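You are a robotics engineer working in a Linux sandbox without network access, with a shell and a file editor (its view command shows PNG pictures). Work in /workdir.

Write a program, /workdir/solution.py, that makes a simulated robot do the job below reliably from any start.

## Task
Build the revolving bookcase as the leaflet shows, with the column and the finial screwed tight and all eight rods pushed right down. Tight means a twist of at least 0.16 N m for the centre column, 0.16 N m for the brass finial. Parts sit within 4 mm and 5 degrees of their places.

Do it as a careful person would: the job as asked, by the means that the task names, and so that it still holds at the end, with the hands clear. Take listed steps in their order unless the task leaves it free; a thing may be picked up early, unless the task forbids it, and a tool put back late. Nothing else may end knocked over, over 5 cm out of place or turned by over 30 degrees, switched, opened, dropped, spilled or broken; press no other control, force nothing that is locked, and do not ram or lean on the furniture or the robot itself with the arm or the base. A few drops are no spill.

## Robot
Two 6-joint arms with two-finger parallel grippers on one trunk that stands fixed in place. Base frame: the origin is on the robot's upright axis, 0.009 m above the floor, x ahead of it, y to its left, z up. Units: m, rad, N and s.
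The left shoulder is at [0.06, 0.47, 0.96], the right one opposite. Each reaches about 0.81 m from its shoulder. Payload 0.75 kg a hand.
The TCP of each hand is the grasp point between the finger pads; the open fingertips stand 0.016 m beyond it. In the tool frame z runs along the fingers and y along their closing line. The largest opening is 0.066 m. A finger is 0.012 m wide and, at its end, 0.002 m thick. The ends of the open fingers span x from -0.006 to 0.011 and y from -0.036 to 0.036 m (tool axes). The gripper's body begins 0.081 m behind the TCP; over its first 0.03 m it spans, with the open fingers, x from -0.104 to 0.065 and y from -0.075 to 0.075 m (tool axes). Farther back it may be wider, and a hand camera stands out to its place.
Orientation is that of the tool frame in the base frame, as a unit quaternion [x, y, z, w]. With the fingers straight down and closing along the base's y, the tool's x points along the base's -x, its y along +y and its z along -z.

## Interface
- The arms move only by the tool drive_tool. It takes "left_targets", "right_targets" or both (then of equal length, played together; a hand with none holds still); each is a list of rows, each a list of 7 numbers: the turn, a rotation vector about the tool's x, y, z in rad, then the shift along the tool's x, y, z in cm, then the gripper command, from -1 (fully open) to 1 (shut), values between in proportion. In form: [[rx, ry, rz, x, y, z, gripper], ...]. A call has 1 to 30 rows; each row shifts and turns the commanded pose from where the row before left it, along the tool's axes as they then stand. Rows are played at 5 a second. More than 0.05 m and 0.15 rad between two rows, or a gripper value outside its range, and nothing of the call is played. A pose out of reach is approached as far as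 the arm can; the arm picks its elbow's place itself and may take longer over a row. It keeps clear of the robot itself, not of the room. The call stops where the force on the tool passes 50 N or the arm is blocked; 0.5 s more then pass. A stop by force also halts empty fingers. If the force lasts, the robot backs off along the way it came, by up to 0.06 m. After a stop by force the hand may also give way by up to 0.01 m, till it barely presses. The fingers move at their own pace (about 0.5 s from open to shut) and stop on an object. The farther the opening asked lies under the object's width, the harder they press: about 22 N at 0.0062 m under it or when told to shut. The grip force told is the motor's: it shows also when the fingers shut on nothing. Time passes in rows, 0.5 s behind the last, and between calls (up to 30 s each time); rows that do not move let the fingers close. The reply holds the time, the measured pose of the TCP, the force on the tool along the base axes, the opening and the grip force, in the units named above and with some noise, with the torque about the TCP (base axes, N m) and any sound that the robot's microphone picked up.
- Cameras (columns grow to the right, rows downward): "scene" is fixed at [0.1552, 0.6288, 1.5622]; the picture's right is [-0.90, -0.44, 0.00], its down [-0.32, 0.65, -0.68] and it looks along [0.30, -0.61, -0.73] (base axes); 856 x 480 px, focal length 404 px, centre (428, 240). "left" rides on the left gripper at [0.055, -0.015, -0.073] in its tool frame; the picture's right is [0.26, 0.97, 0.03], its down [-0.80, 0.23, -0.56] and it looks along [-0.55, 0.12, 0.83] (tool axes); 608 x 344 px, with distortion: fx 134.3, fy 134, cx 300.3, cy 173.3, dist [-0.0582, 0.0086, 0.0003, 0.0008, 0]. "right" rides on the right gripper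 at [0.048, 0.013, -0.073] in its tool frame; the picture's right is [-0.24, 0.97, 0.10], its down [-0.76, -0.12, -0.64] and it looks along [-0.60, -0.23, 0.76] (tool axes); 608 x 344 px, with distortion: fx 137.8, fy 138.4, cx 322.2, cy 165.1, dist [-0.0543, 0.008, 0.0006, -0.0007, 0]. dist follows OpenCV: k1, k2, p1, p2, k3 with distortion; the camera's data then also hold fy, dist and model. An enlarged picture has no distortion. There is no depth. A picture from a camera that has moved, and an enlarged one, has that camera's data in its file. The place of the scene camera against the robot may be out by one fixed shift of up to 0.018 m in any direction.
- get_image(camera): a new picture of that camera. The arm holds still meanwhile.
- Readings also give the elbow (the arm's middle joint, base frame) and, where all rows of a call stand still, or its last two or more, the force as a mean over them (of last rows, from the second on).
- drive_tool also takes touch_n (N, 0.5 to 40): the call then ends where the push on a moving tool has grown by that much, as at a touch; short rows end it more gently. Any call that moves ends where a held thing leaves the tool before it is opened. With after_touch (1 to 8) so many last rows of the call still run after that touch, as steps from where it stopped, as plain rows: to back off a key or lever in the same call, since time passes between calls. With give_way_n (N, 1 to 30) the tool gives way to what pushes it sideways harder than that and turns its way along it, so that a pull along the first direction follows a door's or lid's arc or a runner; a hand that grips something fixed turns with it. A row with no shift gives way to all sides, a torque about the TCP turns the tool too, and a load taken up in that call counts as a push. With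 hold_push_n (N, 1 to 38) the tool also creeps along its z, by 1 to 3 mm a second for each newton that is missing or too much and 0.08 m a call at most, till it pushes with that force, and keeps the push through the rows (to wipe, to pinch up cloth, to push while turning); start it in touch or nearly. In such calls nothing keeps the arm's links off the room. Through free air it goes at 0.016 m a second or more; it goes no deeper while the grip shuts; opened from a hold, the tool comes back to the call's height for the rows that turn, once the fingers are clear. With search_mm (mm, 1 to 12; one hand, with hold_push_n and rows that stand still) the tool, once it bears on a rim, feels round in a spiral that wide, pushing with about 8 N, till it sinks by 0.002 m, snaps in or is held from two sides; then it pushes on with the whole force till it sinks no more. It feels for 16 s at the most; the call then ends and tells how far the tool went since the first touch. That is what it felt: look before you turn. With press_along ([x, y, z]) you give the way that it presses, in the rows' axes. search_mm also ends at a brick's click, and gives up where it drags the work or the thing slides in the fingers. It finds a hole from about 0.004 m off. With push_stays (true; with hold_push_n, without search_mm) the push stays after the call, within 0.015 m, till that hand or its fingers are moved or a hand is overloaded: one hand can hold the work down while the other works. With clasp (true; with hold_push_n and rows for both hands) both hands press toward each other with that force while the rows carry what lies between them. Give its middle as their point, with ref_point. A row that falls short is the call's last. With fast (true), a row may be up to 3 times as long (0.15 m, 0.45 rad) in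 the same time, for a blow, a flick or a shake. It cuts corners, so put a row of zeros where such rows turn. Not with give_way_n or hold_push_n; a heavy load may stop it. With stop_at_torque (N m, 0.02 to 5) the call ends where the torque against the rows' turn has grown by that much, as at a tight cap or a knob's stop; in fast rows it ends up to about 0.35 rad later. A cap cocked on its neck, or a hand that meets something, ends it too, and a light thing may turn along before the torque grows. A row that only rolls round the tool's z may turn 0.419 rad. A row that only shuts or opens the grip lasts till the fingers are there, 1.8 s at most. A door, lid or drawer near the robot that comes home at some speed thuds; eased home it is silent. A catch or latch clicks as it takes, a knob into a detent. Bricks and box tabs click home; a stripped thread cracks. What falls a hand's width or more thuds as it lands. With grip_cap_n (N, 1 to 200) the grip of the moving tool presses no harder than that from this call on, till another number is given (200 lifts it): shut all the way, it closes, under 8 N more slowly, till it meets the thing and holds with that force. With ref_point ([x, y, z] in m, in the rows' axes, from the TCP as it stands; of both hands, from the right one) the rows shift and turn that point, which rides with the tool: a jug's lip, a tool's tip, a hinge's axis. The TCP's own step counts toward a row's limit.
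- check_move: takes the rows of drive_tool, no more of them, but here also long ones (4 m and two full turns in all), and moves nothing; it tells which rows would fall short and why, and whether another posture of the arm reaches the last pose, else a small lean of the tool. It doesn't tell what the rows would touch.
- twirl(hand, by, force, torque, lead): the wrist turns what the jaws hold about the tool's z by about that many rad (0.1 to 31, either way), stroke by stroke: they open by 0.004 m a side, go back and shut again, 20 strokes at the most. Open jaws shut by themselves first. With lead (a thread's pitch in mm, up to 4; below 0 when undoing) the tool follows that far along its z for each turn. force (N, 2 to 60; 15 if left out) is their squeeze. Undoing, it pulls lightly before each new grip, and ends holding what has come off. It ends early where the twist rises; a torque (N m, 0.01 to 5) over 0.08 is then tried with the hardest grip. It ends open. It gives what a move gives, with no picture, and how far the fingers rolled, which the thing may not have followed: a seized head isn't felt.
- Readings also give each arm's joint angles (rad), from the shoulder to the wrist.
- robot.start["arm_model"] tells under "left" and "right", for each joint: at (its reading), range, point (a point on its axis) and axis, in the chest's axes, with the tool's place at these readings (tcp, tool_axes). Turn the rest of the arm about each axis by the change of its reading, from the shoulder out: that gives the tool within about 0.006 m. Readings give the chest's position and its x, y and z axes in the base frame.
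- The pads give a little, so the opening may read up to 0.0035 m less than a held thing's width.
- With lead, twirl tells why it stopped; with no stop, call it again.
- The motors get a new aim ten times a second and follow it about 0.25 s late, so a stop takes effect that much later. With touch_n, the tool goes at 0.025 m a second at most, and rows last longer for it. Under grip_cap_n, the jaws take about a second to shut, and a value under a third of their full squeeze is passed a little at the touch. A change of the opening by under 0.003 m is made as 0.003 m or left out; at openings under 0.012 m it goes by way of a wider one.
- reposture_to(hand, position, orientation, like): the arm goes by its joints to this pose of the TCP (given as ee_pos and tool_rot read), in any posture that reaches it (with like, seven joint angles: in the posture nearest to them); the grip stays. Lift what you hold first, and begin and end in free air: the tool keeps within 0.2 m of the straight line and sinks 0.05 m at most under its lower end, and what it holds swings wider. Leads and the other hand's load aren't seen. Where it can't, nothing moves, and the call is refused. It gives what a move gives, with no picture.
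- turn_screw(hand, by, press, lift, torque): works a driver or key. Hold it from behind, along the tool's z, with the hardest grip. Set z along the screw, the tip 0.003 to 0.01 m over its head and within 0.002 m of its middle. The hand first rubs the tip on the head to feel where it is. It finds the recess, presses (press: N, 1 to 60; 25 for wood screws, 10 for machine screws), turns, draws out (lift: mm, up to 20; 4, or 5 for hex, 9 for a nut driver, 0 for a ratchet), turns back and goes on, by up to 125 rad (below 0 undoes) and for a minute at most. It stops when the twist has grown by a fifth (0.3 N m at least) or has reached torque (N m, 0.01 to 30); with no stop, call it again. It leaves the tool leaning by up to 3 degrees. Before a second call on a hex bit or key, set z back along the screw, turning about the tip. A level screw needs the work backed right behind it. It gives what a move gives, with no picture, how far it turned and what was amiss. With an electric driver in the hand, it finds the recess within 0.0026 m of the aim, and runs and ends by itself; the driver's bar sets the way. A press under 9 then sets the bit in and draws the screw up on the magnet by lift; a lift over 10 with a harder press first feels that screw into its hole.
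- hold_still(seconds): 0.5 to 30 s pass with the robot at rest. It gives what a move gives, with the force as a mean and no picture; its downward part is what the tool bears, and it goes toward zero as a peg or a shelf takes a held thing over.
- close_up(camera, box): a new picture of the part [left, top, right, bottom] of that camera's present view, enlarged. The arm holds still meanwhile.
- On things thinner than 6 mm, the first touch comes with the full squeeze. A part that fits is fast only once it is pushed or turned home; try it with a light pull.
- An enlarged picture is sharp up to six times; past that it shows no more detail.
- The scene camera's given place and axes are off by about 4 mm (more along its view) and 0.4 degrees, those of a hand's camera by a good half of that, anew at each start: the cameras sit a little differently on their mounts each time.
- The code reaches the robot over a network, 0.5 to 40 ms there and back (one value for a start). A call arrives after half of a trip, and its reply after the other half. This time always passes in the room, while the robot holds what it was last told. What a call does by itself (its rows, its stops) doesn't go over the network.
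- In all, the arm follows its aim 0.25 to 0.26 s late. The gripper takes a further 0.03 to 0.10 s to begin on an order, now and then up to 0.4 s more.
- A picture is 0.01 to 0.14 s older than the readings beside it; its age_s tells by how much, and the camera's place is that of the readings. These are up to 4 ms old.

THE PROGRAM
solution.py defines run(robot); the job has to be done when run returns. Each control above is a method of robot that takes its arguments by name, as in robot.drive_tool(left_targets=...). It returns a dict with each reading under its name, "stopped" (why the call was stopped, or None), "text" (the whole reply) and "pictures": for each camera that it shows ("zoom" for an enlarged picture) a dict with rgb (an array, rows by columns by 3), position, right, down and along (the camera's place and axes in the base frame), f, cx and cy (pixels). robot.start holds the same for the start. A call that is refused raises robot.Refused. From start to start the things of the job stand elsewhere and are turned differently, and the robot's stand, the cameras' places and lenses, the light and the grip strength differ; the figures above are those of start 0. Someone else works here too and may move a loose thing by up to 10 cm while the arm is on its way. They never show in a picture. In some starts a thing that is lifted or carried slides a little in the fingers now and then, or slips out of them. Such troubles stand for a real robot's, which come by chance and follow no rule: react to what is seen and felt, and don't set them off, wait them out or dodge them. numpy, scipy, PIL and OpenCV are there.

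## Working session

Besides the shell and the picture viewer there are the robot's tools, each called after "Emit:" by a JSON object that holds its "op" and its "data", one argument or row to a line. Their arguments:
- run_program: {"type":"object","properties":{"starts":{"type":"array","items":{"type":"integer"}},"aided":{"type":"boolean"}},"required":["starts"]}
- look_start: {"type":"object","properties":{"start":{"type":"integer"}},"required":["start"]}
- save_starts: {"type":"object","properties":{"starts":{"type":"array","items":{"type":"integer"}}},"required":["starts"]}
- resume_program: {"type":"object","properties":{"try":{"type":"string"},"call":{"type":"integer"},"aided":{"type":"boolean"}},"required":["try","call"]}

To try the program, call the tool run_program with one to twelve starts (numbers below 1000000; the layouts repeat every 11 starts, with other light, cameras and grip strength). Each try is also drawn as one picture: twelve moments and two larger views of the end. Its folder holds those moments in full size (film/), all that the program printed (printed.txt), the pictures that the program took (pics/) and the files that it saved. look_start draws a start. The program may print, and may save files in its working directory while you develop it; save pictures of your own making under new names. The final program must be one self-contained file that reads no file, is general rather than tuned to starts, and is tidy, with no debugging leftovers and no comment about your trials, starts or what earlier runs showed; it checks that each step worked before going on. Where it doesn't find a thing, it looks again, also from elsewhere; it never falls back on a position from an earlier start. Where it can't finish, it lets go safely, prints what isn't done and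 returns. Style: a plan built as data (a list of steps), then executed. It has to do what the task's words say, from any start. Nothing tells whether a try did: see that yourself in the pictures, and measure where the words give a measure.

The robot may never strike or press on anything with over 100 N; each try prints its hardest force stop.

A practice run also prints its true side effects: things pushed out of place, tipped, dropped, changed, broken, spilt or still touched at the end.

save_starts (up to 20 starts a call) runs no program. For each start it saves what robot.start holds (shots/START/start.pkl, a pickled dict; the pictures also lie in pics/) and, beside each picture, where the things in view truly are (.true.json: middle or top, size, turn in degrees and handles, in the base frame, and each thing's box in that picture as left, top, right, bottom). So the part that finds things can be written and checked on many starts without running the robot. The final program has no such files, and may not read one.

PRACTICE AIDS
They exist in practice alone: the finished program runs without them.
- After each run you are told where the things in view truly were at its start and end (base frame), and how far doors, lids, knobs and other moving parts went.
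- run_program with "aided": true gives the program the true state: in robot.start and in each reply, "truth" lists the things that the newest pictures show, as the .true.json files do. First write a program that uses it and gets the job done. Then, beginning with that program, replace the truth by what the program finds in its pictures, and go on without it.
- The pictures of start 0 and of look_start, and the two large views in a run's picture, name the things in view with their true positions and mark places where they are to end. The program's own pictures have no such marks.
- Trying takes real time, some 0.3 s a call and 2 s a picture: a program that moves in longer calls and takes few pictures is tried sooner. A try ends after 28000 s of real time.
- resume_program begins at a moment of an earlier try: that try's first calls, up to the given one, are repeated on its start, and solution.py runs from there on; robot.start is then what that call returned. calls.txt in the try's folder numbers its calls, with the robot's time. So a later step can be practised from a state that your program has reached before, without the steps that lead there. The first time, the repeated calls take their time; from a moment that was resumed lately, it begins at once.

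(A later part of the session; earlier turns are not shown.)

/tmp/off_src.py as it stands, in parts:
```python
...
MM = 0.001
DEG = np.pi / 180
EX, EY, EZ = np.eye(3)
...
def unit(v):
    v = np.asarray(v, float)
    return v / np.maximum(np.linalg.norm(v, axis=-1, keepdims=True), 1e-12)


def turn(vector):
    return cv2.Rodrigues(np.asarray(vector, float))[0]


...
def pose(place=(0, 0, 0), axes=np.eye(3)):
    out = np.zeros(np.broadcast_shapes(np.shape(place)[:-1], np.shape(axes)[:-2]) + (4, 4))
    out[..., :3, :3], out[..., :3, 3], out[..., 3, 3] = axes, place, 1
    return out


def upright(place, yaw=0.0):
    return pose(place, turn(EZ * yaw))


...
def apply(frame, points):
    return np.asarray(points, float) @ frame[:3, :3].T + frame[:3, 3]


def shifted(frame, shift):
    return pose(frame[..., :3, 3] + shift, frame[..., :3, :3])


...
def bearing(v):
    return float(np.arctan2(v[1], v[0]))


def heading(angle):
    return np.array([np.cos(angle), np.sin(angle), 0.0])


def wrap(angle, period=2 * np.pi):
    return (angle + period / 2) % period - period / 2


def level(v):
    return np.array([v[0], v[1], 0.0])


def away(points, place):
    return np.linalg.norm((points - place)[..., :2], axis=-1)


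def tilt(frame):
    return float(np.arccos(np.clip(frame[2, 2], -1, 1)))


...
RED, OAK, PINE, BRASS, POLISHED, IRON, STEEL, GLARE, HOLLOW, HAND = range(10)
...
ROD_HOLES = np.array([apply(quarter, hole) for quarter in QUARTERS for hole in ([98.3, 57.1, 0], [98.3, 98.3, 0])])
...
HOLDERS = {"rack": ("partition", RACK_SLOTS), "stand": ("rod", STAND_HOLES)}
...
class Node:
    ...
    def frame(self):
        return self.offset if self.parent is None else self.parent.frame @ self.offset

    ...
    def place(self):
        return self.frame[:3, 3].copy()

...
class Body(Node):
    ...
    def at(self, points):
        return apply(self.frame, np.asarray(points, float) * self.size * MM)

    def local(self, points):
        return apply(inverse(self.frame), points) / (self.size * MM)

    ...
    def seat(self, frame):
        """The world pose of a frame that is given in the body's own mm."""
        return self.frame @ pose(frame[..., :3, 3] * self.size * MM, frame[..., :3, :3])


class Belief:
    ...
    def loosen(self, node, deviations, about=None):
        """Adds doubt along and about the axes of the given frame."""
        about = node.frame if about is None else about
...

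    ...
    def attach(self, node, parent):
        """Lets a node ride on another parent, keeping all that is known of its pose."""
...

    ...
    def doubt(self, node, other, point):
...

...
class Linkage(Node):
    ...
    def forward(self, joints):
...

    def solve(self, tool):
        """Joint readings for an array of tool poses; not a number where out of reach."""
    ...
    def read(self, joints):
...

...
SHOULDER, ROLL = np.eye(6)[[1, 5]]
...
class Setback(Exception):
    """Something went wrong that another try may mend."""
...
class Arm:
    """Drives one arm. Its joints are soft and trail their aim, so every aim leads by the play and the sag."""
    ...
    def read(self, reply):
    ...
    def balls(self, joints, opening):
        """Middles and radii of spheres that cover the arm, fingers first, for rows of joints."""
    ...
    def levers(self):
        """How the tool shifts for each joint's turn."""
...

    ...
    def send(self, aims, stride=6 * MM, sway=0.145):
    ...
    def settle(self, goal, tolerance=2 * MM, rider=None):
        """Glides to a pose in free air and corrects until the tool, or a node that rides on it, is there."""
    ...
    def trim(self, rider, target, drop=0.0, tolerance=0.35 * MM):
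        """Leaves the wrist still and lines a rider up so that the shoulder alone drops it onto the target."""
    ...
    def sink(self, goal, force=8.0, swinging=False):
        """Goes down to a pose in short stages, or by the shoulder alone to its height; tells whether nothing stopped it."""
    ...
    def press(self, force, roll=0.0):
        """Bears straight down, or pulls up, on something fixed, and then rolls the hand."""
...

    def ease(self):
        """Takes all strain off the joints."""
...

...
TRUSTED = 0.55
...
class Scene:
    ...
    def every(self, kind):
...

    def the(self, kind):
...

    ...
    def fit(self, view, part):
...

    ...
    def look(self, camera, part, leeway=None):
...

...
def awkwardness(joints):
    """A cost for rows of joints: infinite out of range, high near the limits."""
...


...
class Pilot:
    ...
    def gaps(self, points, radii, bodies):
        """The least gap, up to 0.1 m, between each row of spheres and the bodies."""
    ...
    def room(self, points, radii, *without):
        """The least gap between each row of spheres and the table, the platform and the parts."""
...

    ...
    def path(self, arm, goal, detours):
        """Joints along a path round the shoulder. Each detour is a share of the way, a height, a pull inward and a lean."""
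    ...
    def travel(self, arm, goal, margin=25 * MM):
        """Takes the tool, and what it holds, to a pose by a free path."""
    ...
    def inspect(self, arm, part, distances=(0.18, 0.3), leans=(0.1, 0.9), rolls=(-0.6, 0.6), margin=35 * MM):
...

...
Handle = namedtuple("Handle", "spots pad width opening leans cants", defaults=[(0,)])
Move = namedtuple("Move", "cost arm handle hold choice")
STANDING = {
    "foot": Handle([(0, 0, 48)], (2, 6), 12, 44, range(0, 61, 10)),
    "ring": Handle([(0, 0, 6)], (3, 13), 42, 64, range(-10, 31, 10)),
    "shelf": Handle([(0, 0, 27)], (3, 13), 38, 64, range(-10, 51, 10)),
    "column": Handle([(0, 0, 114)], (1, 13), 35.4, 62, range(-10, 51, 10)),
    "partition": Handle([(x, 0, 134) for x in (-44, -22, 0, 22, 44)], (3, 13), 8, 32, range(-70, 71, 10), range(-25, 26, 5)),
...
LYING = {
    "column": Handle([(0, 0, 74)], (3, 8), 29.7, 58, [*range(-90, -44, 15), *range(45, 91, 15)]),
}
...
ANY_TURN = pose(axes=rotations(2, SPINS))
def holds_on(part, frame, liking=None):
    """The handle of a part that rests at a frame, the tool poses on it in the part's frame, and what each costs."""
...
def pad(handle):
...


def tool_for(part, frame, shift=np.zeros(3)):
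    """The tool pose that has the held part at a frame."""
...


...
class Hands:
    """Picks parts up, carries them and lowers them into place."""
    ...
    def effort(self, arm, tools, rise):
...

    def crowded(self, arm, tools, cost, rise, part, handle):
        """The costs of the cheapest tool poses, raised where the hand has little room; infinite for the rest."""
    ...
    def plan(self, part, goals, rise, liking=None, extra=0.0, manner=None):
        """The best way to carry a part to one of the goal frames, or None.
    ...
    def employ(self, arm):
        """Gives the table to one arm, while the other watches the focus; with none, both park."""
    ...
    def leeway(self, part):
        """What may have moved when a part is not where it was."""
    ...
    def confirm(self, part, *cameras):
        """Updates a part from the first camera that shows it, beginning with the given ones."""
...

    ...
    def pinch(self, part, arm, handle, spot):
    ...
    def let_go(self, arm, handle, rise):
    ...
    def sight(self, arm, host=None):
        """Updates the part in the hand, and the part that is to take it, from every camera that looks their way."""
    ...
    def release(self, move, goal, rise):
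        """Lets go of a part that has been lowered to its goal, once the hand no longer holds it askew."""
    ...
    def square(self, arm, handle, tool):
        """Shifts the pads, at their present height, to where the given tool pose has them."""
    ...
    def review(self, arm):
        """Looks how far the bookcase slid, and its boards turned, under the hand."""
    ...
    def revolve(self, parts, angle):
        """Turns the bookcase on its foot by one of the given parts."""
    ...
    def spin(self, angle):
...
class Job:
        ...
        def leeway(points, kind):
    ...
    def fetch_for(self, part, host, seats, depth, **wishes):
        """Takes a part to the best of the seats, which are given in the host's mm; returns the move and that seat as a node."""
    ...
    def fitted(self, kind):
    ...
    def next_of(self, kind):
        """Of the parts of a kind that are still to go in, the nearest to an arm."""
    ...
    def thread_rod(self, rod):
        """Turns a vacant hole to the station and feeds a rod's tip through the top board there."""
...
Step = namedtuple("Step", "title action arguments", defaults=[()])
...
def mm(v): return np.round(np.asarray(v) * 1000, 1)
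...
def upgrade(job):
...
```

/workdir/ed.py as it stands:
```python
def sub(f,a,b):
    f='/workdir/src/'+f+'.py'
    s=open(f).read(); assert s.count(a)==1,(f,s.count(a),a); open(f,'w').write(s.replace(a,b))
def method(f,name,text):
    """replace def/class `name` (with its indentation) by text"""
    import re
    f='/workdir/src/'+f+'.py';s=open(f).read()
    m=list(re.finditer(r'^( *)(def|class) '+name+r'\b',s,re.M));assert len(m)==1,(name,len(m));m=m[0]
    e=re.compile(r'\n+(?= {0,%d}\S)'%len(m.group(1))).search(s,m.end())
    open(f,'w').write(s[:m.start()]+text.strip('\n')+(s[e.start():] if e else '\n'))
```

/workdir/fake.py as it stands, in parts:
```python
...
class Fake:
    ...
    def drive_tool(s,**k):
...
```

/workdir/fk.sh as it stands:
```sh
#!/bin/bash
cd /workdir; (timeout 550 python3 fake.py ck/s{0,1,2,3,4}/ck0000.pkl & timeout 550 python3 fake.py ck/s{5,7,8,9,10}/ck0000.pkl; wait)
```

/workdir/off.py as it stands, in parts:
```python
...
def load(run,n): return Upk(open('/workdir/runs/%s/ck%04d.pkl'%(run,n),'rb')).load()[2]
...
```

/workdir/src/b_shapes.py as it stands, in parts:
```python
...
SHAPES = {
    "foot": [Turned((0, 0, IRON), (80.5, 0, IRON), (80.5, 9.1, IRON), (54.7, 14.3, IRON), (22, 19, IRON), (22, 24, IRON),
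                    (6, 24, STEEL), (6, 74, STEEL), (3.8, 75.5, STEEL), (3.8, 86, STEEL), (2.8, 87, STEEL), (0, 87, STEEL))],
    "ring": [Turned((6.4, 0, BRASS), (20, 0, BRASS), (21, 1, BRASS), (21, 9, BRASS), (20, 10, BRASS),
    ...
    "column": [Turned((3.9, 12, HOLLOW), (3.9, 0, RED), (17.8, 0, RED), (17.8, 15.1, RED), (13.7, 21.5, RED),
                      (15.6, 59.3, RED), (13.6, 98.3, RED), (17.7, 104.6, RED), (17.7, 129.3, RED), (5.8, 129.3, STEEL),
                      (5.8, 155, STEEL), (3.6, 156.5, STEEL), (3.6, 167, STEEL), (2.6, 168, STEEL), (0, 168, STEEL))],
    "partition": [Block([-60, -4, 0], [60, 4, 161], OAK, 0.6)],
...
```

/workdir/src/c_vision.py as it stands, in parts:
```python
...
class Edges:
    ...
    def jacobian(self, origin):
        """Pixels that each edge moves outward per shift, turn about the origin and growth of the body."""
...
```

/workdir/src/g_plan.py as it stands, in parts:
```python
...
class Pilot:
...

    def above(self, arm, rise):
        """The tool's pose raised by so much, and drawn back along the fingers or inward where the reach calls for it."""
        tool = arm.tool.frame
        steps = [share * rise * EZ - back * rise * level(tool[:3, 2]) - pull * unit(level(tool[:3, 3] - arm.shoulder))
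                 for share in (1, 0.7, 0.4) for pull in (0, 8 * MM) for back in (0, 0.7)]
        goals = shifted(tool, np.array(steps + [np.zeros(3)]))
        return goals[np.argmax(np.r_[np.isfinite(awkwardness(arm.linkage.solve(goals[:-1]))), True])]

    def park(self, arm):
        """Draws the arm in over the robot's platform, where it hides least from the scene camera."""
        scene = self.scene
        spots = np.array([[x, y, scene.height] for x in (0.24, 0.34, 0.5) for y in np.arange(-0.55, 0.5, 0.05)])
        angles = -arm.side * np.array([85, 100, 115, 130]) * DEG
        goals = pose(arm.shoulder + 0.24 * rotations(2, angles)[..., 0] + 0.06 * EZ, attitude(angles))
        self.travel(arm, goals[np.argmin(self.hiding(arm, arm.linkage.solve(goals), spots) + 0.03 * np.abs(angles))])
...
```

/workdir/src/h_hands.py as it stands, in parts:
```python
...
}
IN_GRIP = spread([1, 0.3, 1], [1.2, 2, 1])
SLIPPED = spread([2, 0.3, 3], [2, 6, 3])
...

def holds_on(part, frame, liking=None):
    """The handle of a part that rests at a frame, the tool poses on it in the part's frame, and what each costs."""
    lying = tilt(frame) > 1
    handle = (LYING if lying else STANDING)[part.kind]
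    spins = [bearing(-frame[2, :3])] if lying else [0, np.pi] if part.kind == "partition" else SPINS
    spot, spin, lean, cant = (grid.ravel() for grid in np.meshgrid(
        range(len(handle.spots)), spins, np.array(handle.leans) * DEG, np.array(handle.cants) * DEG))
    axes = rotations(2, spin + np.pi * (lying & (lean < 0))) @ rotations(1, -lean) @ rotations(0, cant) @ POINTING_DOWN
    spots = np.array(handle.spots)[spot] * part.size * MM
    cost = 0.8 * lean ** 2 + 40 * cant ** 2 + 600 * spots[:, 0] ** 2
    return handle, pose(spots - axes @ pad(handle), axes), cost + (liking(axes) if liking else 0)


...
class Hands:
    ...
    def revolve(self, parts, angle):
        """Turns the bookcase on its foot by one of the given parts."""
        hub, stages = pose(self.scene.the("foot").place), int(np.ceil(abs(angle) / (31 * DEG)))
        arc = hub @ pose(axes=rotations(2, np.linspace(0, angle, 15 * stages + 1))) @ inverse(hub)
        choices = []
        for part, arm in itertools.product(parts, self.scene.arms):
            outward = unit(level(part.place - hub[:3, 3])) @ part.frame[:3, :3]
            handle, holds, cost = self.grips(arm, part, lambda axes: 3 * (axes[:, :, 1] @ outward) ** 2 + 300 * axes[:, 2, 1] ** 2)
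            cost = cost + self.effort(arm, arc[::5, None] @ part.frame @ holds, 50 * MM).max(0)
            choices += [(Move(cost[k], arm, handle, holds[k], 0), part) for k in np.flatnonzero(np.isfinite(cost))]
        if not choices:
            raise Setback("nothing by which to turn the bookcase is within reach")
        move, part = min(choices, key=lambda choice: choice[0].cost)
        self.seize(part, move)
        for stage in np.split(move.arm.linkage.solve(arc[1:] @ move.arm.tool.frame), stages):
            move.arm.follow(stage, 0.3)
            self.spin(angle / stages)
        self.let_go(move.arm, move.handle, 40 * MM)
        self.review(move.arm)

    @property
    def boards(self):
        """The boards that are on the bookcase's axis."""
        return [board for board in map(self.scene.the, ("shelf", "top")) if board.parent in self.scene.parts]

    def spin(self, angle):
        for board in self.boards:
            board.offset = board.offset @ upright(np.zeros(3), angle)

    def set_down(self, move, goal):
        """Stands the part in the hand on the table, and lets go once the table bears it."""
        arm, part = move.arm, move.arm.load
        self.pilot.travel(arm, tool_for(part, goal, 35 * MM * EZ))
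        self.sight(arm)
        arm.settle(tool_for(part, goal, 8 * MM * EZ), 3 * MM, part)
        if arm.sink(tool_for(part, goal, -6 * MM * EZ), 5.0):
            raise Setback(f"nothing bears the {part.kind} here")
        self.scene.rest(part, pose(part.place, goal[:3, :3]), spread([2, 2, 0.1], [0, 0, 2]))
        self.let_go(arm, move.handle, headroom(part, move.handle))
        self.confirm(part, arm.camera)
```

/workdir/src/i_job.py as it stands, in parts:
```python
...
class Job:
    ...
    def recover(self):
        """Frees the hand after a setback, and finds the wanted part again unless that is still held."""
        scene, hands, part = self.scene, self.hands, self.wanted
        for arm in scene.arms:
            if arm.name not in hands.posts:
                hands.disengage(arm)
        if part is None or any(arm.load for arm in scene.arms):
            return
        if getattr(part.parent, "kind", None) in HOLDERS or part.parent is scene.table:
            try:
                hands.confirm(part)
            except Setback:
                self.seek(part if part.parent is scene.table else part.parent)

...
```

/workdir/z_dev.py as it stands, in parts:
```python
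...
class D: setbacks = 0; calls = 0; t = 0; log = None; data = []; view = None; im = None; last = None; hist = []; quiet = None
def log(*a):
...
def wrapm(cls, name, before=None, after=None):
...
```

```bash
cd /workdir && cat ev.py; cat fake.py; cat fake_extra.py; ls ck; ls runs | tr '\n' ' '
```

```text
"""ev.py kinds runs... : re-fit saved observations, support stats per kind and camera, and for displaced (false) poses"""
from off import *
def evaluate(O,neg=True):
    rng=np.random.default_rng(0);R={}
    for o in O:
        v,S=view_of(o),screens_of(o);b=Body(o['part'].kind,o['part'].frame,o['part'].size)
        f=Fit(v,b,S,o['cov']+np.diag(np.r_[spread(1,.5),0]**2));o['fit']=f;f.view=None
        if f.count<14: continue
        g=0
        if neg:
            g=Fit(v,b.twin(shifted(b.frame,.06*heading(rng.uniform(0,7)))),S,o['cov']+np.diag(np.r_[spread([8,8,2],[2,2,4]),0]**2));g=g.support*(g.count>=14)*(norm(g.found.place-b.place)>.01)
        o['neg']=g
        R.setdefault((b.kind,o['cam']=='scene'),[]).append((f.support,g))
    for k,v in sorted(R.items()):
        v=np.array(v);print('%-10s %-5s n%-4d'%(k[0],['hand','scene'][k[1]],len(v)),np.percentile(v[:,0],[0,10,50,90]),'ok %.2f'%(v[:,0]>=TRUSTED).mean(),*(('| false',np.percentile(v[:,1],[50,90,100])) if neg else ()))
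def pick(kinds,runs,n=40):
    O=[o for r in runs for o in observations(r)];out=[]
    for k in kinds:
        for sc in (0,1):
            L=[o for o in O if o['part'].kind==k and (o['cam']=='scene')==sc and o['n']>60];out+=L[::max(1,len(L)//n)]
    return out
def worst(O,n=6,cols=3,k=.7,skip=0):
    W=sorted([o for o in O if o['fit'].count>=14],key=lambda o:o['fit'].support)[skip:][:n]
    print([(o['run'],o['n'],round(o['fit'].support,2)) for o in W]);mont([draw(view_of(o),[o['fit'].found],screens_of(o)) for o in W],cols,'v/a.png',k)
if __name__=='__main__':
    O=pick(sys.argv[1].split(','),sys.argv[2:]);evaluate(O);worst(O)
"""fake.py CK... : plays the plan from a checkpoint on an ideal robot without pictures (planner test)"""
import sys,glob,os
src=''.join(open(f).read() for f in sorted(glob.glob('/workdir/src/*.py')))+open('/workdir/z_dev.py').read()
open('/tmp/fake_src.py','w').write(src)
exec(compile(src,'/tmp/fake_src.py','exec'),globals())
PLAY[:]=1e-6; STRICT=0
class Fake:
    class Refused(Exception): pass
    def __init__(s,job): s.job=job;s.F={a.name:a.nominal.forward(a.joints) for a in job.scene.arms};s.w={'left':.066,'right':.066};s.t=0
    def drive_tool(s,**k):
        for h in s.F:
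            for r in k.get(h+'_targets',[]):
                s.F[h]=s.F[h]@pose(np.array(r[3:6])/100,turn(r[:3]));s.w[h]=(1-r[6])*.033 or D.width;s.t+=.2
        s.t+=.5;o=dict(stopped=None,text='',time=s.t)
        for h,F in s.F.items(): o.update({h+'_ee_pos':F[:3,3],h+'_tool_rot':Rotation.from_matrix(F[:3,:3]).as_quat(),h+'_gripper_width':s.w[h],h+'_ft_force':[0,0,0],h+'_wrist_torque':[0,0,0]})
        return o
D.width=0
wrapm(Hands,'seize',lambda s,part,move,*a,**k:setattr(D,'width',move.handle.width*MM*part.size))
def blind():
    Scene.view=lambda *a,**k:None
    Scene.observe=lambda *a,**k:0.9
if os.path.exists('/workdir/fake_extra.py'): exec(open('/workdir/fake_extra.py').read())
if __name__=='__main__':
  blind()
  for ck in sys.argv[1:]:
    first,D.calls,job=Upk(open('/workdir/'+ck,'rb')).load()
    d='/tmp/fake/'+ck.split('/')[-2];os.makedirs(d,exist_ok=True);os.chdir(d);D.log=open('log.txt','w')
    upgrade(job)
    for a in job.scene.arms: a.aim=a.joints
    D.robot=Fake(job);t=time.process_time()
    try:
        for i,s in list(enumerate(PLAN))[first:]: traced(i,s).action(job,*s.arguments)
        print(ck,'ok',D.calls,'cpu %.0f'%(time.process_time()-t),mm(job.site))
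    except Exception as e:
        print(ck,i,s.title,repr(e),job.site is not None and mm(job.site));log(traceback.format_exc())
        if not isinstance(e,RuntimeError): print(traceback.format_exc()[-900:]);break
    state(job)
_sink=Arm.sink
def _fs(s,goal,force=8,swinging=False):
    _sink(s,goal if swinging else shifted(goal,2*MM*EZ),force,swinging);return swinging
Arm.sink=_fs
Arm.press=lambda s,f,roll=0:(s.send([s.joints+roll*ROLL]),setattr(s,'twist',0 if f else .3))
s0
s1
s10
s2
s3
s4
s5
s6
s7
s8
s9
002_start8 003_start8 004_start8 005_start0 005_start8 005_start9 006_start8 007_start8 008_start8 009_start8 010_start0 010_start1 010_start10 010_start17 010_start2 010_start3 010_start4 010_start5 010_start6 010_start7 010_start8 010_start9 011_start8 012_start0 012_start8 013_start0 013_start8 014_start0 014_start8 015_start8 016_start8 017_start8 018_start0 018_start8 019_start8 020_start8 021_start8 022_start8 023_start8 024_start8 025_start11 025_start13 025_start16 025_start6 026_start11 027_start11 028_start11 
```

```bash
cd /workdir && timeout 250 python3 ev.py foot,column,ring 025_start11 025_start13 2>&1 | tail -8
cat > /tmp/e1.py <<'E'
import sys; sys.path.insert(0,'/workdir')
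from ed import *
sub('b_shapes','''(0, 0, IRON), (80.5, 0, IRON), (80.5, 9.1, IRON), (54.7, 14.3, IRON), (22, 19, IRON), (22, 24, IRON),
                    (6, 24, STEEL), (6, 74, STEEL), (3.8, 75.5, STEEL), (3.8, 86, STEEL), (2.8, 87, STEEL), (0, 87, STEEL))''','''(0, 0, IRON), (80.2, 0, IRON), (80.2, 9.8, IRON), (54.7, 15.3, IRON), (22, 20.5, IRON), (22, 26, IRON),
                    (6, 26, STEEL), (6, 75.7, STEEL), (3.8, 77, STEEL), (3.8, 87.5, STEEL), (2.8, 88.5, STEEL), (0, 88.5, STEEL))''')
sub('b_shapes','''(17.7, 129.3, RED), (5.8, 129.3, STEEL),
                      (5.8, 155, STEEL), (3.6, 156.5, STEEL), (3.6, 167, STEEL), (2.6, 168, STEEL), (0, 168, STEEL))''','''(17.7, 130, RED), (5.8, 130, STEEL),
                      (5.8, 157, STEEL), (3.6, 158.5, STEEL), (3.6, 169, STEEL), (2.6, 170, STEEL), (0, 170, STEEL))''')
E
python3 /tmp/e1.py && timeout 250 python3 ev.py foot,column,ring 025_start11 025_start13 2>&1 | tail -8
```

```text
    O=pick(sys.argv[1].split(','),sys.argv[2:]);evaluate(O);worst(O)
  File "/workdir/ev.py", line 17, in pick
    O=[o for r in runs for o in observations(r)];out=[]
                                ~~~~~~~~~~~~^^^
  File "/workdir/off.py", line 26, in observations
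    out=[];f=open('/workdir/runs/%s/obs.pkl'%run,'rb');Z=zooms(run)
             ~~~~^^^^^^^^^^^^^^^^^^^^^^^^^^^^^^^^^^^^^
FileNotFoundError: [Errno 2] No such file or directory: '/workdir/runs/025_start11/obs.pkl'
    O=pick(sys.argv[1].split(','),sys.argv[2:]);evaluate(O);worst(O)
  File "/workdir/ev.py", line 17, in pick
    O=[o for r in runs for o in observations(r)];out=[]
                                ~~~~~~~~~~~~^^^
  File "/workdir/off.py", line 26, in observations
    out=[];f=open('/workdir/runs/%s/obs.pkl'%run,'rb');Z=zooms(run)
             ~~~~^^^^^^^^^^^^^^^^^^^^^^^^^^^^^^^^^^^^^
FileNotFoundError: [Errno 2] No such file or directory: '/workdir/runs/025_start11/obs.pkl'
```

```bash
cd /workdir && python3 - <<'E'
import json,glob
for s in (0,8,11):
    seen={}
    for f in glob.glob('shots/%d/pics/*.true.json'%s):
        d=json.load(open(f))
        for t in (d if isinstance(d,list) else d.get('things',d)):
            seen[t['name']]=t
    k=[t for n,t in seen.items() if 'shelf' in n][0]['size'][0]/.22
    print(s,round(k,4),{n[:12]:[round(x/k*1000,1) for x in t['size']] for n,t in seen.items() if not any(c in n for c in '2345678')})
E
```

```text
0 0.9727 {'bookcase foo': [160.4, 160.4, 88.4], 'bearing ring': [42.1, 42.1, 10.3], 'grooved shel': [220.0, 220.0, 40.1], 'partition': [120.3, 8.2, 161.4], 'top board': [220.0, 220.0, 27.8], 'gallery rod': [14.4, 14.4, 189.2]}
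8 1.0 {'bookcase foo': [160.0, 160.0, 89.0], 'bearing ring': [42.0, 42.0, 10.0], 'grooved shel': [220.0, 220.0, 40.0], 'partition': [120.0, 8.0, 161.0], 'top board': [220.0, 220.0, 28.0], 'gallery rod': [14.0, 14.0, 189.0]}
11 0.9727 {'bookcase foo': [160.4, 160.4, 88.4], 'bearing ring': [42.1, 42.1, 10.3], 'grooved shel': [220.0, 220.0, 40.1], 'partition': [120.3, 8.2, 161.4], 'top board': [220.0, 220.0, 27.8], 'gallery rod': [14.4, 14.4, 189.2]}
```

```bash
cd /workdir && cat > /tmp/e2.py <<'E'
import sys; sys.path.insert(0,'/workdir')
from ed import *
sub('h_hands','''IN_GRIP = ''','''OUTER_END = Handle([(x, 0, z) for x in (-54, 54) for z in (60, 85)], (3, 13), 8, 30, [*range(-90, -49, 10), *range(50, 91, 10)])
IN_GRIP = ''')
sub('h_hands','def holds_on(part, frame, liking=None):','def holds_on(part, frame, liking=None, handle=None):')
sub('h_hands','handle = (LYING if lying else STANDING)[part.kind]','handle = handle or (LYING if lying else STANDING)[part.kind]')
method('h_hands','examine','''
    def outlooks(self, part):
        """Cameras to look at a part with: as they stand, and then those of hands that are brought up to it."""
        arms = sorted(self.scene.arms, key=lambda arm: away(part.place, arm.shoulder))
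        yield from (arms[0].camera, self.scene.camera, arms[1].camera)
        for arm in arms * 2:
            with contextlib.suppress(Setback):
                self.employ(arm)
                self.pilot.inspect(arm, part, *[(0.22, 0.4), (0.4, 1.45)] * (part.kind == "partition"))
                yield arm.camera

    def examine(self, part):
        """Confirms a part, if need be by going to look at it."""
        if not any((self.scene.look(camera, part, self.leeway(part)) or 0) >= TRUSTED for camera in self.outlooks(part)):
            raise Setback(f"the {part.kind} is not where it was")

    def gauge(self, part):
        """Measures afresh how a loose part sits, from as many places as it takes; returns its height in its host's mm."""
        self.belief.loosen(*self.leeway(part))
        for camera in self.outlooks(part):
            self.scene.look(camera, part)
            if (self.belief.doubt(part, part.parent, part.place)[2:5] < [1 * MM, 0.5 * DEG, 0.5 * DEG]).all():
                return part.parent.local(part.place)[2]
        raise Setback(f"the pictures do not show how the {part.kind} sits")
''')
method('h_hands','lower','''
    def shortfall(self, arm, goal):
        """Eases off after a descent, and tells how far over its goal the part in the hand came to a stop."""
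        lowest = arm.joints
        arm.ease()
        self.sight(arm)
        return (arm.linkage.forward(lowest) @ arm.load.offset)[2, 3] - goal.place[2]

    def lower(self, arm, goal, depth, slack=2.5 * MM):
        """Feeds the part in the hand down to the goal node. Where it catches, it is lifted a little and aimed anew."""
        part, height = arm.load, depth
        for attempt in range(12):
            nudge = 0.5 * MM * np.sqrt(max(attempt - 1, 0)) * heading(2.4 * attempt)
            arm.settle(tool_for(part, goal.frame, nudge + (height + 6 * MM) * EZ), 2 * MM, part)
            self.sight(arm, goal.parent)
            arm.trim(part, goal.place + nudge + height * EZ, 6 * MM)
            if min(height, depth) < 11 * MM:
                arm.sink(tool_for(part, goal.frame, -2 * MM * EZ), 5.0, swinging=True)
            elif arm.sink(tool_for(part, goal.frame, (height - 2.5 * MM) * EZ), 6.0, swinging=True):
                arm.sink(tool_for(part, goal.frame, nudge - 2 * MM * EZ))
            height = self.shortfall(arm, goal)
            if height < slack:
                return
        raise Setback(f"the {part.kind} does not go down")

    def plunge(self, arm, goal, depth):
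        """Runs a rod that is through the top board down into the shelf. The board holds its neck, so the wrist aims its tip."""
        rod = arm.load
        for attempt in range(14):
            mouth = arm.linkage.solve(tool_for(rod, goal.frame, depth * EZ))
            arm.settle(arm.linkage.forward(mouth + SHOULDER * 5 * MM / arm.levers[2, 1]), 1.5 * MM, rod)
            self.sight(arm, goal.parent)
            way = arm.linkage.jacobian(arm.joints, rod.place)[:3, 1]
            if away(rod.place + way * (goal.place[2] + depth - rod.place[2]) / way[2], goal.place) < (2 + 0.1 * attempt) * MM:
                arm.sink(tool_for(rod, goal.frame, -2 * MM * EZ), 5.0, swinging=True)
                if self.shortfall(arm, goal) < 4 * MM:
                    return
        raise Setback("the rod does not find its hole in the shelf")
''')
sub('h_hands','''int(np.ceil(abs(angle) / (31 * DEG)))''','''1 + int(abs(angle) / (31 * DEG))''')
sub('h_hands','''            self.spin(angle / stages)
        self.let_go(move.arm, move.handle, 40 * MM)
        self.review(move.arm)
''','''            self.spin(angle / stages)
        self.review(move.arm)
        self.square(move.arm, move.handle, part.frame @ move.hold)
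        self.let_go(move.arm, move.handle, 40 * MM)
        self.review(move.arm)

    def flank(self, part):
        """The best way to come at a partition's outer end from the side."""
        handle, holds, liking = holds_on(part, part.frame, handle=OUTER_END)
        moves = []
        for arm in self.scene.arms:
            cost = liking
            for tools in part.frame @ holds @ pose(np.outer([0, -60 * MM], EZ))[:, None]:
                cost = self.crowded(arm, tools, cost + self.effort(arm, tools, 0), 0, part, handle)
            moves.append(Move(cost.min(), arm, handle, holds[cost.argmin()], 0))
        return min(moves, key=lambda move: move.cost)

    def right(self, part):
        """Stands a leaning partition up, by shutting the fingers where its outer end belongs."""
        cost, arm, handle, hold, _ = self.flank(part)
        if not np.isfinite(cost):
            raise Setback("the leaning partition is out of reach")
        self.employ(arm)
        arm.opening = handle.opening * MM
        self.pilot.travel(arm, part.frame @ hold @ pose(-60 * MM * EZ))
        self.confirm(part.parent, arm.camera)
        for back in (22 * MM, 0):
            arm.settle(part.frame @ hold @ pose(-back * EZ), 1.5 * MM)
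        self.pinch(part, arm, handle, apply(part.frame @ hold, pad(handle)))
        self.let_go(arm, handle, 60 * MM)
        self.review(arm)
''')
sub('h_hands','''    def spin(self, angle):
        for board in self.boards:
            board.offset = board.offset @ upright(np.zeros(3), angle)
''','''    def spin(self, angle):
        for board in self.boards:
            board.offset = board.offset @ upright(np.zeros(3), angle)

    def present(self, levers, angles, planner):
        """Revolves the bookcase, by one of the levers, to the angle at which the planner finds the best move."""
        def cost_after(angle):
            self.spin(angle)
            move = planner()
            self.spin(-angle)
            return min(move.cost if move else 99, 99) + 0.3 * abs(angle) + 0.15 * bool(angle)

        best = min(angles, key=cost_after)
        count = int(np.ceil(abs(best) / (91 * DEG)))
        for _ in range(count):
            self.revolve(levers, best / count)
''')
method('g_plan','above','''
    def above(self, arm, rise):
        """The tool's pose raised by so much, and drawn back along the fingers or inward where the reach calls for it.

        Empty fingers that reach in under a board are only drawn back."""
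        tool = arm.tool.frame
        roof = [part for part in self.scene.every("top") if not arm.load and part.place[2] > tool[2, 3]]
        if self.gaps(np.array([[tool[:3, 3] + height * EZ for height in np.arange(0, 0.17, 0.01)]]), 0, roof)[0] < 30 * MM:
            return tool @ pose(-rise * EZ)
        steps = [share * rise * EZ - back * rise * level(tool[:3, 2]) - pull * unit(level(tool[:3, 3] - arm.shoulder))
                 for share in (1, 0.7, 0.4) for pull in (0, 8 * MM) for back in (0, 0.7)]
        goals = shifted(tool, np.array(steps + [np.zeros(3)]))
        return goals[np.argmax(np.r_[np.isfinite(awkwardness(arm.linkage.solve(goals[:-1]))), True])]
''')
E
echo
```

```text
(no output)
```

```bash
cd /workdir && python3 - <<'E'
s=open('/tmp/e2.py').read()
s=s[:s.index("method('g_plan','above'")]
s+=r'''
method('g_plan','above',"""
    def above(self, arm, rise):
        \"\"\"The tool's pose raised by so much; also drawn back, where empty fingers reach in from the side or the reach calls for it.\"\"\"
        tool = arm.tool.frame
        ways = [(0.7, 0, 1)] * bool(tool[2, 2] > -0.7 and not arm.load) + [*itertools.product((1, 0.7, 0.4), (0, 8 * MM), (0, 0.7)), (0, 0, 0)]
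        goals = shifted(tool, np.array(ways) @ [rise * EZ, unit(level(arm.shoulder - tool[:3, 3])), -rise * level(tool[:3, 2])])
        return goals[np.argmax(np.r_[np.isfinite(awkwardness(arm.linkage.solve(goals[:-1]))), True])]
""")
sub('i_job',"""        def cost_after(angle):
            hands.spin(angle)
            trial = hands.plan(part, shelf.seat(seats), 30 * MM, manner=manner)
            hands.spin(-angle)
            return (trial.cost if trial else 99) + 0.4 * abs(angle)

        angle = min([0, np.pi / 2, -np.pi / 2], key=cost_after) if self.fitted("partition") else 0
        if angle:
            hands.revolve(self.fitted("partition"), angle)
""","""        if self.fitted("partition") and part.parent in self.scene.parts:
            hands.present(self.fitted("partition"), [0, np.pi / 2, -np.pi / 2], lambda: hands.plan(part, shelf.seat(seats), 30 * MM, manner=manner))
""")
method('i_job','straighten',"""
    def straighten(self):
        \"\"\"Stands up any partition that leans in its groove.\"\"\"
        hands = self.hands
        for _ in range(6):
            for part in self.fitted("partition"):
                hands.gauge(part)
            part = max(self.fitted("partition"), key=lambda part: tilt(part.offset))
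            if tilt(part.offset) < 2 * DEG:
                return
            part.offset = upright(part.offset[:3, 3], bearing(part.offset[:, 0]))
            hands.present(self.fitted("rod") or [other for other in self.fitted("partition") if other is not part],
                          np.arange(-180, 180, 20) * DEG, lambda: hands.flank(part))
            hands.right(part)
        raise Setback("the partitions do not stay upright")
""")
method('i_job','insert_rod',"""
    def insert_rod(self, number):
        hands, shelf, top = self.hands, self.scene.the("shelf"), self.scene.the("top")
        while len(self.fitted("rod")) < number:
            rod = self.next_of("rod")
            if (rod.parent if rod.parent in self.scene.parts else hands.origin[0].parent) is not top:
                self.thread_rod(rod)
            hole = ROD_HOLES[away(shelf.at(ROD_HOLES), rod.place).argmin()]
            move, goal = self.fetch_for(rod, shelf, pose(hole + 8 * EZ) @ ANY_TURN, 8.5)
            top.offset = top.offset @ upright(np.zeros(3), self.skew)
            hands.plunge(move.arm, goal, 8.5 * MM)
            move.arm.press(8.0)
            hands.shortfall(move.arm, goal)
            hands.release(move, goal, 40 * MM)
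            self.check_rod(rod)

    @property
    def skew(self):
        \"\"\"The turn that would set the top board square with the shelf.\"\"\"
        return wrap(self.scene.the("shelf").yaw - self.scene.the("top").yaw, np.pi / 2)

    def check_rod(self, rod):
        if self.hands.gauge(rod) > 12:
            self.belief.attach(rod, self.scene.the("top"))
            raise Setback("a rod is not right down")

    def check_all(self):
        \"\"\"Makes sure that the later steps have upset nothing.\"\"\"
        self.insert_rod(len(ROD_HOLES))
        self.straighten()
        for rod in self.fitted("rod"):
            self.check_rod(rod)
        for arm in self.scene.arms:
            self.hands.review(arm)
        if abs(self.skew) > 1.2 * DEG:
            self.hands.revolve(self.fitted("rod"), 0)
""")
sub('i_job',"""("finial", "column", 158)),
""","""("finial", "column", 158.5)),
    Step("everything in its place", Job.check_all),
""")
sub('i_job',"""        \"\"\"Of the parts of a kind that are still to go in, the nearest to an arm.\"\"\"
        left = [part for part in self.scene.every(kind) if part.parent is not self.scene.the("shelf")]
        return min(left, key=lambda part: min(away(part.place, arm.shoulder) - (part is arm.load) for arm in self.scene.arms))
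""","""        \"\"\"Of the parts of a kind that are still to go in, one that has left its holder, or else the nearest to an arm.\"\"\"
        left = [part for part in self.scene.every(kind) if part.parent is not self.scene.the("shelf")]
        return min(left, key=lambda part: (in_holder(part), min(away(part.place, arm.shoulder) for arm in self.scene.arms)))
""")
sub('i_job',"""

class Job:""","""

def in_holder(part):
    return getattr(part.parent, "kind", None) in HOLDERS


class Job:""")
sub('i_job',"""if getattr(part.parent, "kind", None) in HOLDERS or part.parent is scene.table:""","""if in_holder(part) or part.parent is scene.table:""")
method('i_job','stand_down',"""
    def stand_down(self):
        \"\"\"Lets go of everything safely and clears the hands away.\"\"\"
        for arm, means in itertools.product(self.scene.arms, (self.hands.put_back, self.hands.put_down)):
            with contextlib.suppress(Setback):
                if arm.load:
                    means()
        with contextlib.suppress(Setback):
            self.hands.employ(None)
""")
sub('h_hands',"""    def disengage(self, arm):""","""    def put_down(self):
        \"\"\"Lowers the part in the hand onto whatever is below it, and lets go.\"\"\"
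        move = self.origin[1]
        move.arm.sink(shifted(move.arm.tool.frame, (self.scene.height - move.arm.tool.place[2]) * EZ), 5.0)
        self.let_go(move.arm, move.handle, 50 * MM)

    def disengage(self, arm):""")
sub('e_arm',"""            reply = self.robot.drive_tool(**{self.name + "_targets": rows[first:first + 30]})
            self.read(reply)
""","""            try:
                reply = self.robot.drive_tool(**{self.name + "_targets": rows[first:first + 30]})
                self.read(reply)
            except self.robot.Refused as refusal:
                reply = {"stopped": str(refusal) or "the move was refused"}
""")
sub('f_scene',"""        if box is None:
            return None
        picture = self.robot.close_up(camera=camera.name, box=box)["pictures"]["zoom"]
""","""        if box is None:
            return None
        try:
            picture = self.robot.close_up(camera=camera.name, box=box)["pictures"]["zoom"]
        except self.robot.Refused:
            return None
""")
sub('f_scene',"TRUSTED = 0.55","TRUSTED, FOUND = 0.55, 0.62")
sub('f_scene',"if fit.support > TRUSTED and fit.count >= 30","if fit.support > FOUND and fit.count >= 30")
sub('i_job',"""        hands.review(move.arm)
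        hands.examine(part)

    def regrip""","""        hands.review(move.arm)
        hands.examine(part)
        if host.local(part.place)[2] > height + 3.5:
            raise Setback(f"the {kind} got tight short of its seat")

    def regrip""")
'''
open('/tmp/e2.py','w').write(s)
E
python3 /tmp/e2.py && grep -n "attach" src/*.py
```

```text
src/b_tree.py:130:    def attach(self, node, parent):
src/i_job.py:318:            self.belief.attach(rod, self.scene.the("top"))
```

```bash
cd /workdir && python3 - <<'E'
from ed import *
sub('i_job',"""                hands.disengage(arm)
""","""                hands.disengage(arm)
            if hands.focus:
                hands.review(arm)
""")
open('fake_extra.py','w').write('''
_sink=Arm.sink
def _fs(s,goal,force=8,swinging=False):
    _sink(s,goal if swinging else shifted(goal,2*MM*EZ),force,swinging);return swinging
Arm.sink=_fs
Arm.press=lambda s,f,roll=0:(s.send([s.joints+roll*ROLL]),setattr(s,'torque',np.array([0,0,0 if f else .3])))
Hands.gauge=lambda s,p:8
_st=Job.straighten
def _st2(s):
    for p in s.fitted('partition'): p.offset=p.offset@pose(axes=turn(EX*4.5*DEG))
    _st(s)
Job.straighten=_st2
PLAN=[s._replace(action=_st2) if s.action is _st else s for s in PLAN]
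''')
s=open('fake.py').read()
s=s.replace("    upgrade(job)\n","    upgrade(job);first+=ck.startswith('ck/')\n")
open('fake.py','w').write(s)
E
./fk.sh
```

```text
ck/s0/ck0000.pkl 23 everything in its place RuntimeError('the fingers missed the partition') [338.8  32.  735.8]
ck/s1/ck0000.pkl 23 everything in its place RuntimeError('the fingers missed the partition') [352.7  40.  738.8]
ck/s2/ck0000.pkl 23 everything in its place RuntimeError('the fingers missed the partition') [339.2  32.  737.5]
ck/s3/ck0000.pkl 23 everything in its place RuntimeError('the fingers missed the partition') [335.8  28.  737.1]
ck/s4/ck0000.pkl 23 everything in its place RuntimeError('the fingers missed the partition') [338.5  32.  736.8]
ck/s5/ck0000.pkl 23 everything in its place RuntimeError('the fingers missed the partition') [340.5  32.  736.5]
ck/s7/ck0000.pkl 23 everything in its place RuntimeError('the fingers missed the partition') [351.3  40.  738.1]
ck/s8/ck0000.pkl 23 everything in its place RuntimeError('the fingers missed the partition') [346.4  36.  736.6]
ck/s9/ck0000.pkl 23 everything in its place RuntimeError('the fingers missed the partition') [341.9  32.  738.3]
ck/s10/ck0000.pkl 23 everything in its place RuntimeError('the fingers missed the partition') [340.1  32.  737.1]
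```

```bash
cd /workdir && sed -i "s/^wrapm(Hands,'seize',lambda s,part,move.*/wrapm(Hands,'pinch',lambda s,part,arm,handle,*a,**k:setattr(D,'width',handle.width*MM*part.size))/" fake.py && cat >> z_dev.py <<'E'
wrapm(Hands, 'right', lambda s, part: (lambda r: log(' right', mm(part.place), r.arm.name, round(r.cost, 2), 'dir', np.round(100 * (part.frame @ r.hold)[:3, 2]), mm(r.hold[:3, 3]), 'q', np.round(r.arm.linkage.solve(part.frame @ r.hold) / DEG)))(s.flank(part)))
wrapm(Hands, 'gauge', None, lambda s, r, c, p: log('  gauged', p.kind, mm(p.offset[:3, 3] / p.size), 'tilt %.1f' % (tilt(p.offset) / DEG)))
wrapm(Hands, 'shortfall', None, lambda s, r, c, *a: log('  shortfall', mm(r)))
wrapm(Hands, 'review', None, lambda s, r, c, *a: len(s.boards) > 1 and log('  skew %.1f' % (D.job.skew / DEG)))
E
./fk.sh; grep -hE " right \[|revolve|STEP (12|23)" /tmp/fake/s3/log.txt | grep -v -E "travel|glide"
```

```text
ck/s0/ck0000.pkl ok 739 cpu 21 [338.8  32.  735.8]
ck/s1/ck0000.pkl ok 727 cpu 21 [352.7  40.  738.8]
ck/s2/ck0000.pkl ok 747 cpu 18 [339.2  32.  737.5]
ck/s3/ck0000.pkl ok 746 cpu 18 [335.8  28.  737.1]
ck/s4/ck0000.pkl ok 718 cpu 24 [338.5  32.  736.8]
ck/s5/ck0000.pkl ok 814 cpu 21 [340.5  32.  736.5]
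ck/s7/ck0000.pkl ok 736 cpu 27 [351.3  40.  738.1]
ck/s8/ck0000.pkl ok 727 cpu 20 [346.4  36.  736.6]
ck/s9/ck0000.pkl ok 744 cpu 20 [341.9  32.  738.3]
ck/s10/ck0000.pkl ok 760 cpu 21 [340.1  32.  737.1]
[212]  revolve -90
[245] STEP 12 partitions upright t 587 cpu 67
[245]  right [288.1  21.6 778.3] left 2.95 dir [ 71. -29. -64.] [58.5 -0.  90.1] q [ -85.   22.  116.   75.   45. -121.]
[252]  revolve 40
[263]  right [371.4  -4.4 778.3] right 2.59 dir [-23.  73. -64.] [62.4  0.  85.5] q [35. 35. 93. 63. 56. 68.]
[274]  revolve 20
[284]  right [354.1  72.5 778.3] left 2.4 dir [-61. -47. -64.] [62.4  0.  62.1] q [-30.  50.  67. -45.  88. -55.]
[294]  revolve -80
[308]  right [346.1  75.  778.3] left 2.43 dir [-52. -57. -64.] [62.4  0.  62.1] q [-29.  42.  83. -50.  77. -55.]
[399]  revolve -69
[472]  revolve -90
[546]  revolve -90
[656] STEP 23 everything in its place t 1637 cpu 73
[656]  revolve 40
[666]  right [371.8  -3.9 778.3] right 3.37 dir [-24.  73. -64.] [62.4  0.  85.5] q [35. 35. 92. 62. 56. 68.]
[676]  revolve 20
[686]  right [353.5  72.7 778.3] left 3.19 dir [-60. -48. -64.] [62.4  0.  62.1] q [-30.  50.  68. -45.  87. -55.]
[696]  revolve -80
[711]  right [345.5  75.1 778.3] left 3.22 dir [-51. -57. -64.] [62.4  0.  62.1] q [-29.  42.  84. -50.  76. -55.]
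[721]  revolve -80
[735]  right [337.2  76.1 778.3] left 3.27 dir [-40. -65. -64.] [62.4  0.  85.5] q [-28.  32.  97. -56.  68. -56.]
```

```bash
cd /workdir && cat >> fake_extra.py <<'E'
def _cl(s,part):
    r=s.flank(part);q=r.arm.linkage.solve(part.frame@r.hold)[None];P,R=r.arm.balls(q,.03)
    log(' right clear',[round(1000*s.pilot.room(P[:,[i]],R[[i]],part)[0]) for i in range(len(R))])
wrapm(Hands,'right',_cl)
E
timeout 200 python3 fake.py ck/s3/ck0000.pkl; grep -h "right clear" /tmp/fake/s3/log.txt | tail -4
```

```text
ck/s3/ck0000.pkl ok 746 cpu 20 [335.8  28.  737.1]
[666]  right clear [4, 3, 8, 26, 16, 44, 23, 41, 38, 41, 44, 48, 33, 54, 23, 41, 49, 49, 49, 49, 49, 100, 87, 64, 89, 100, 14, 100, 100, 100, 100, 100, 100, 100, 100, 100, 100, 100, 100]
[686]  right clear [4, 3, 8, 26, 16, 44, 25, 44, 38, 41, 44, 56, 50, 69, 41, 54, 55, 55, 55, 55, 55, 50, 93, 64, 86, 100, 18, 100, 100, 100, 100, 100, 100, 100, 100, 100, 100, 100, 100]
[711]  right clear [4, 3, 8, 26, 16, 44, 25, 44, 38, 41, 44, 56, 50, 69, 41, 54, 55, 55, 55, 55, 55, 53, 95, 64, 86, 100, 18, 100, 100, 100, 100, 100, 100, 100, 100, 100, 100, 100, 100]
[735]  right clear [4, 3, 8, 26, 16, 44, 23, 41, 38, 41, 44, 48, 33, 54, 23, 41, 49, 49, 49, 49, 49, 85, 87, 64, 89, 100, 20, 100, 100, 100, 100, 100, 100, 100, 100, 100, 100, 100, 100]
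```

```bash
cd /workdir && python3 build.py loose=25 && cp -r src bak/src_029
```

```text
(no output)
```

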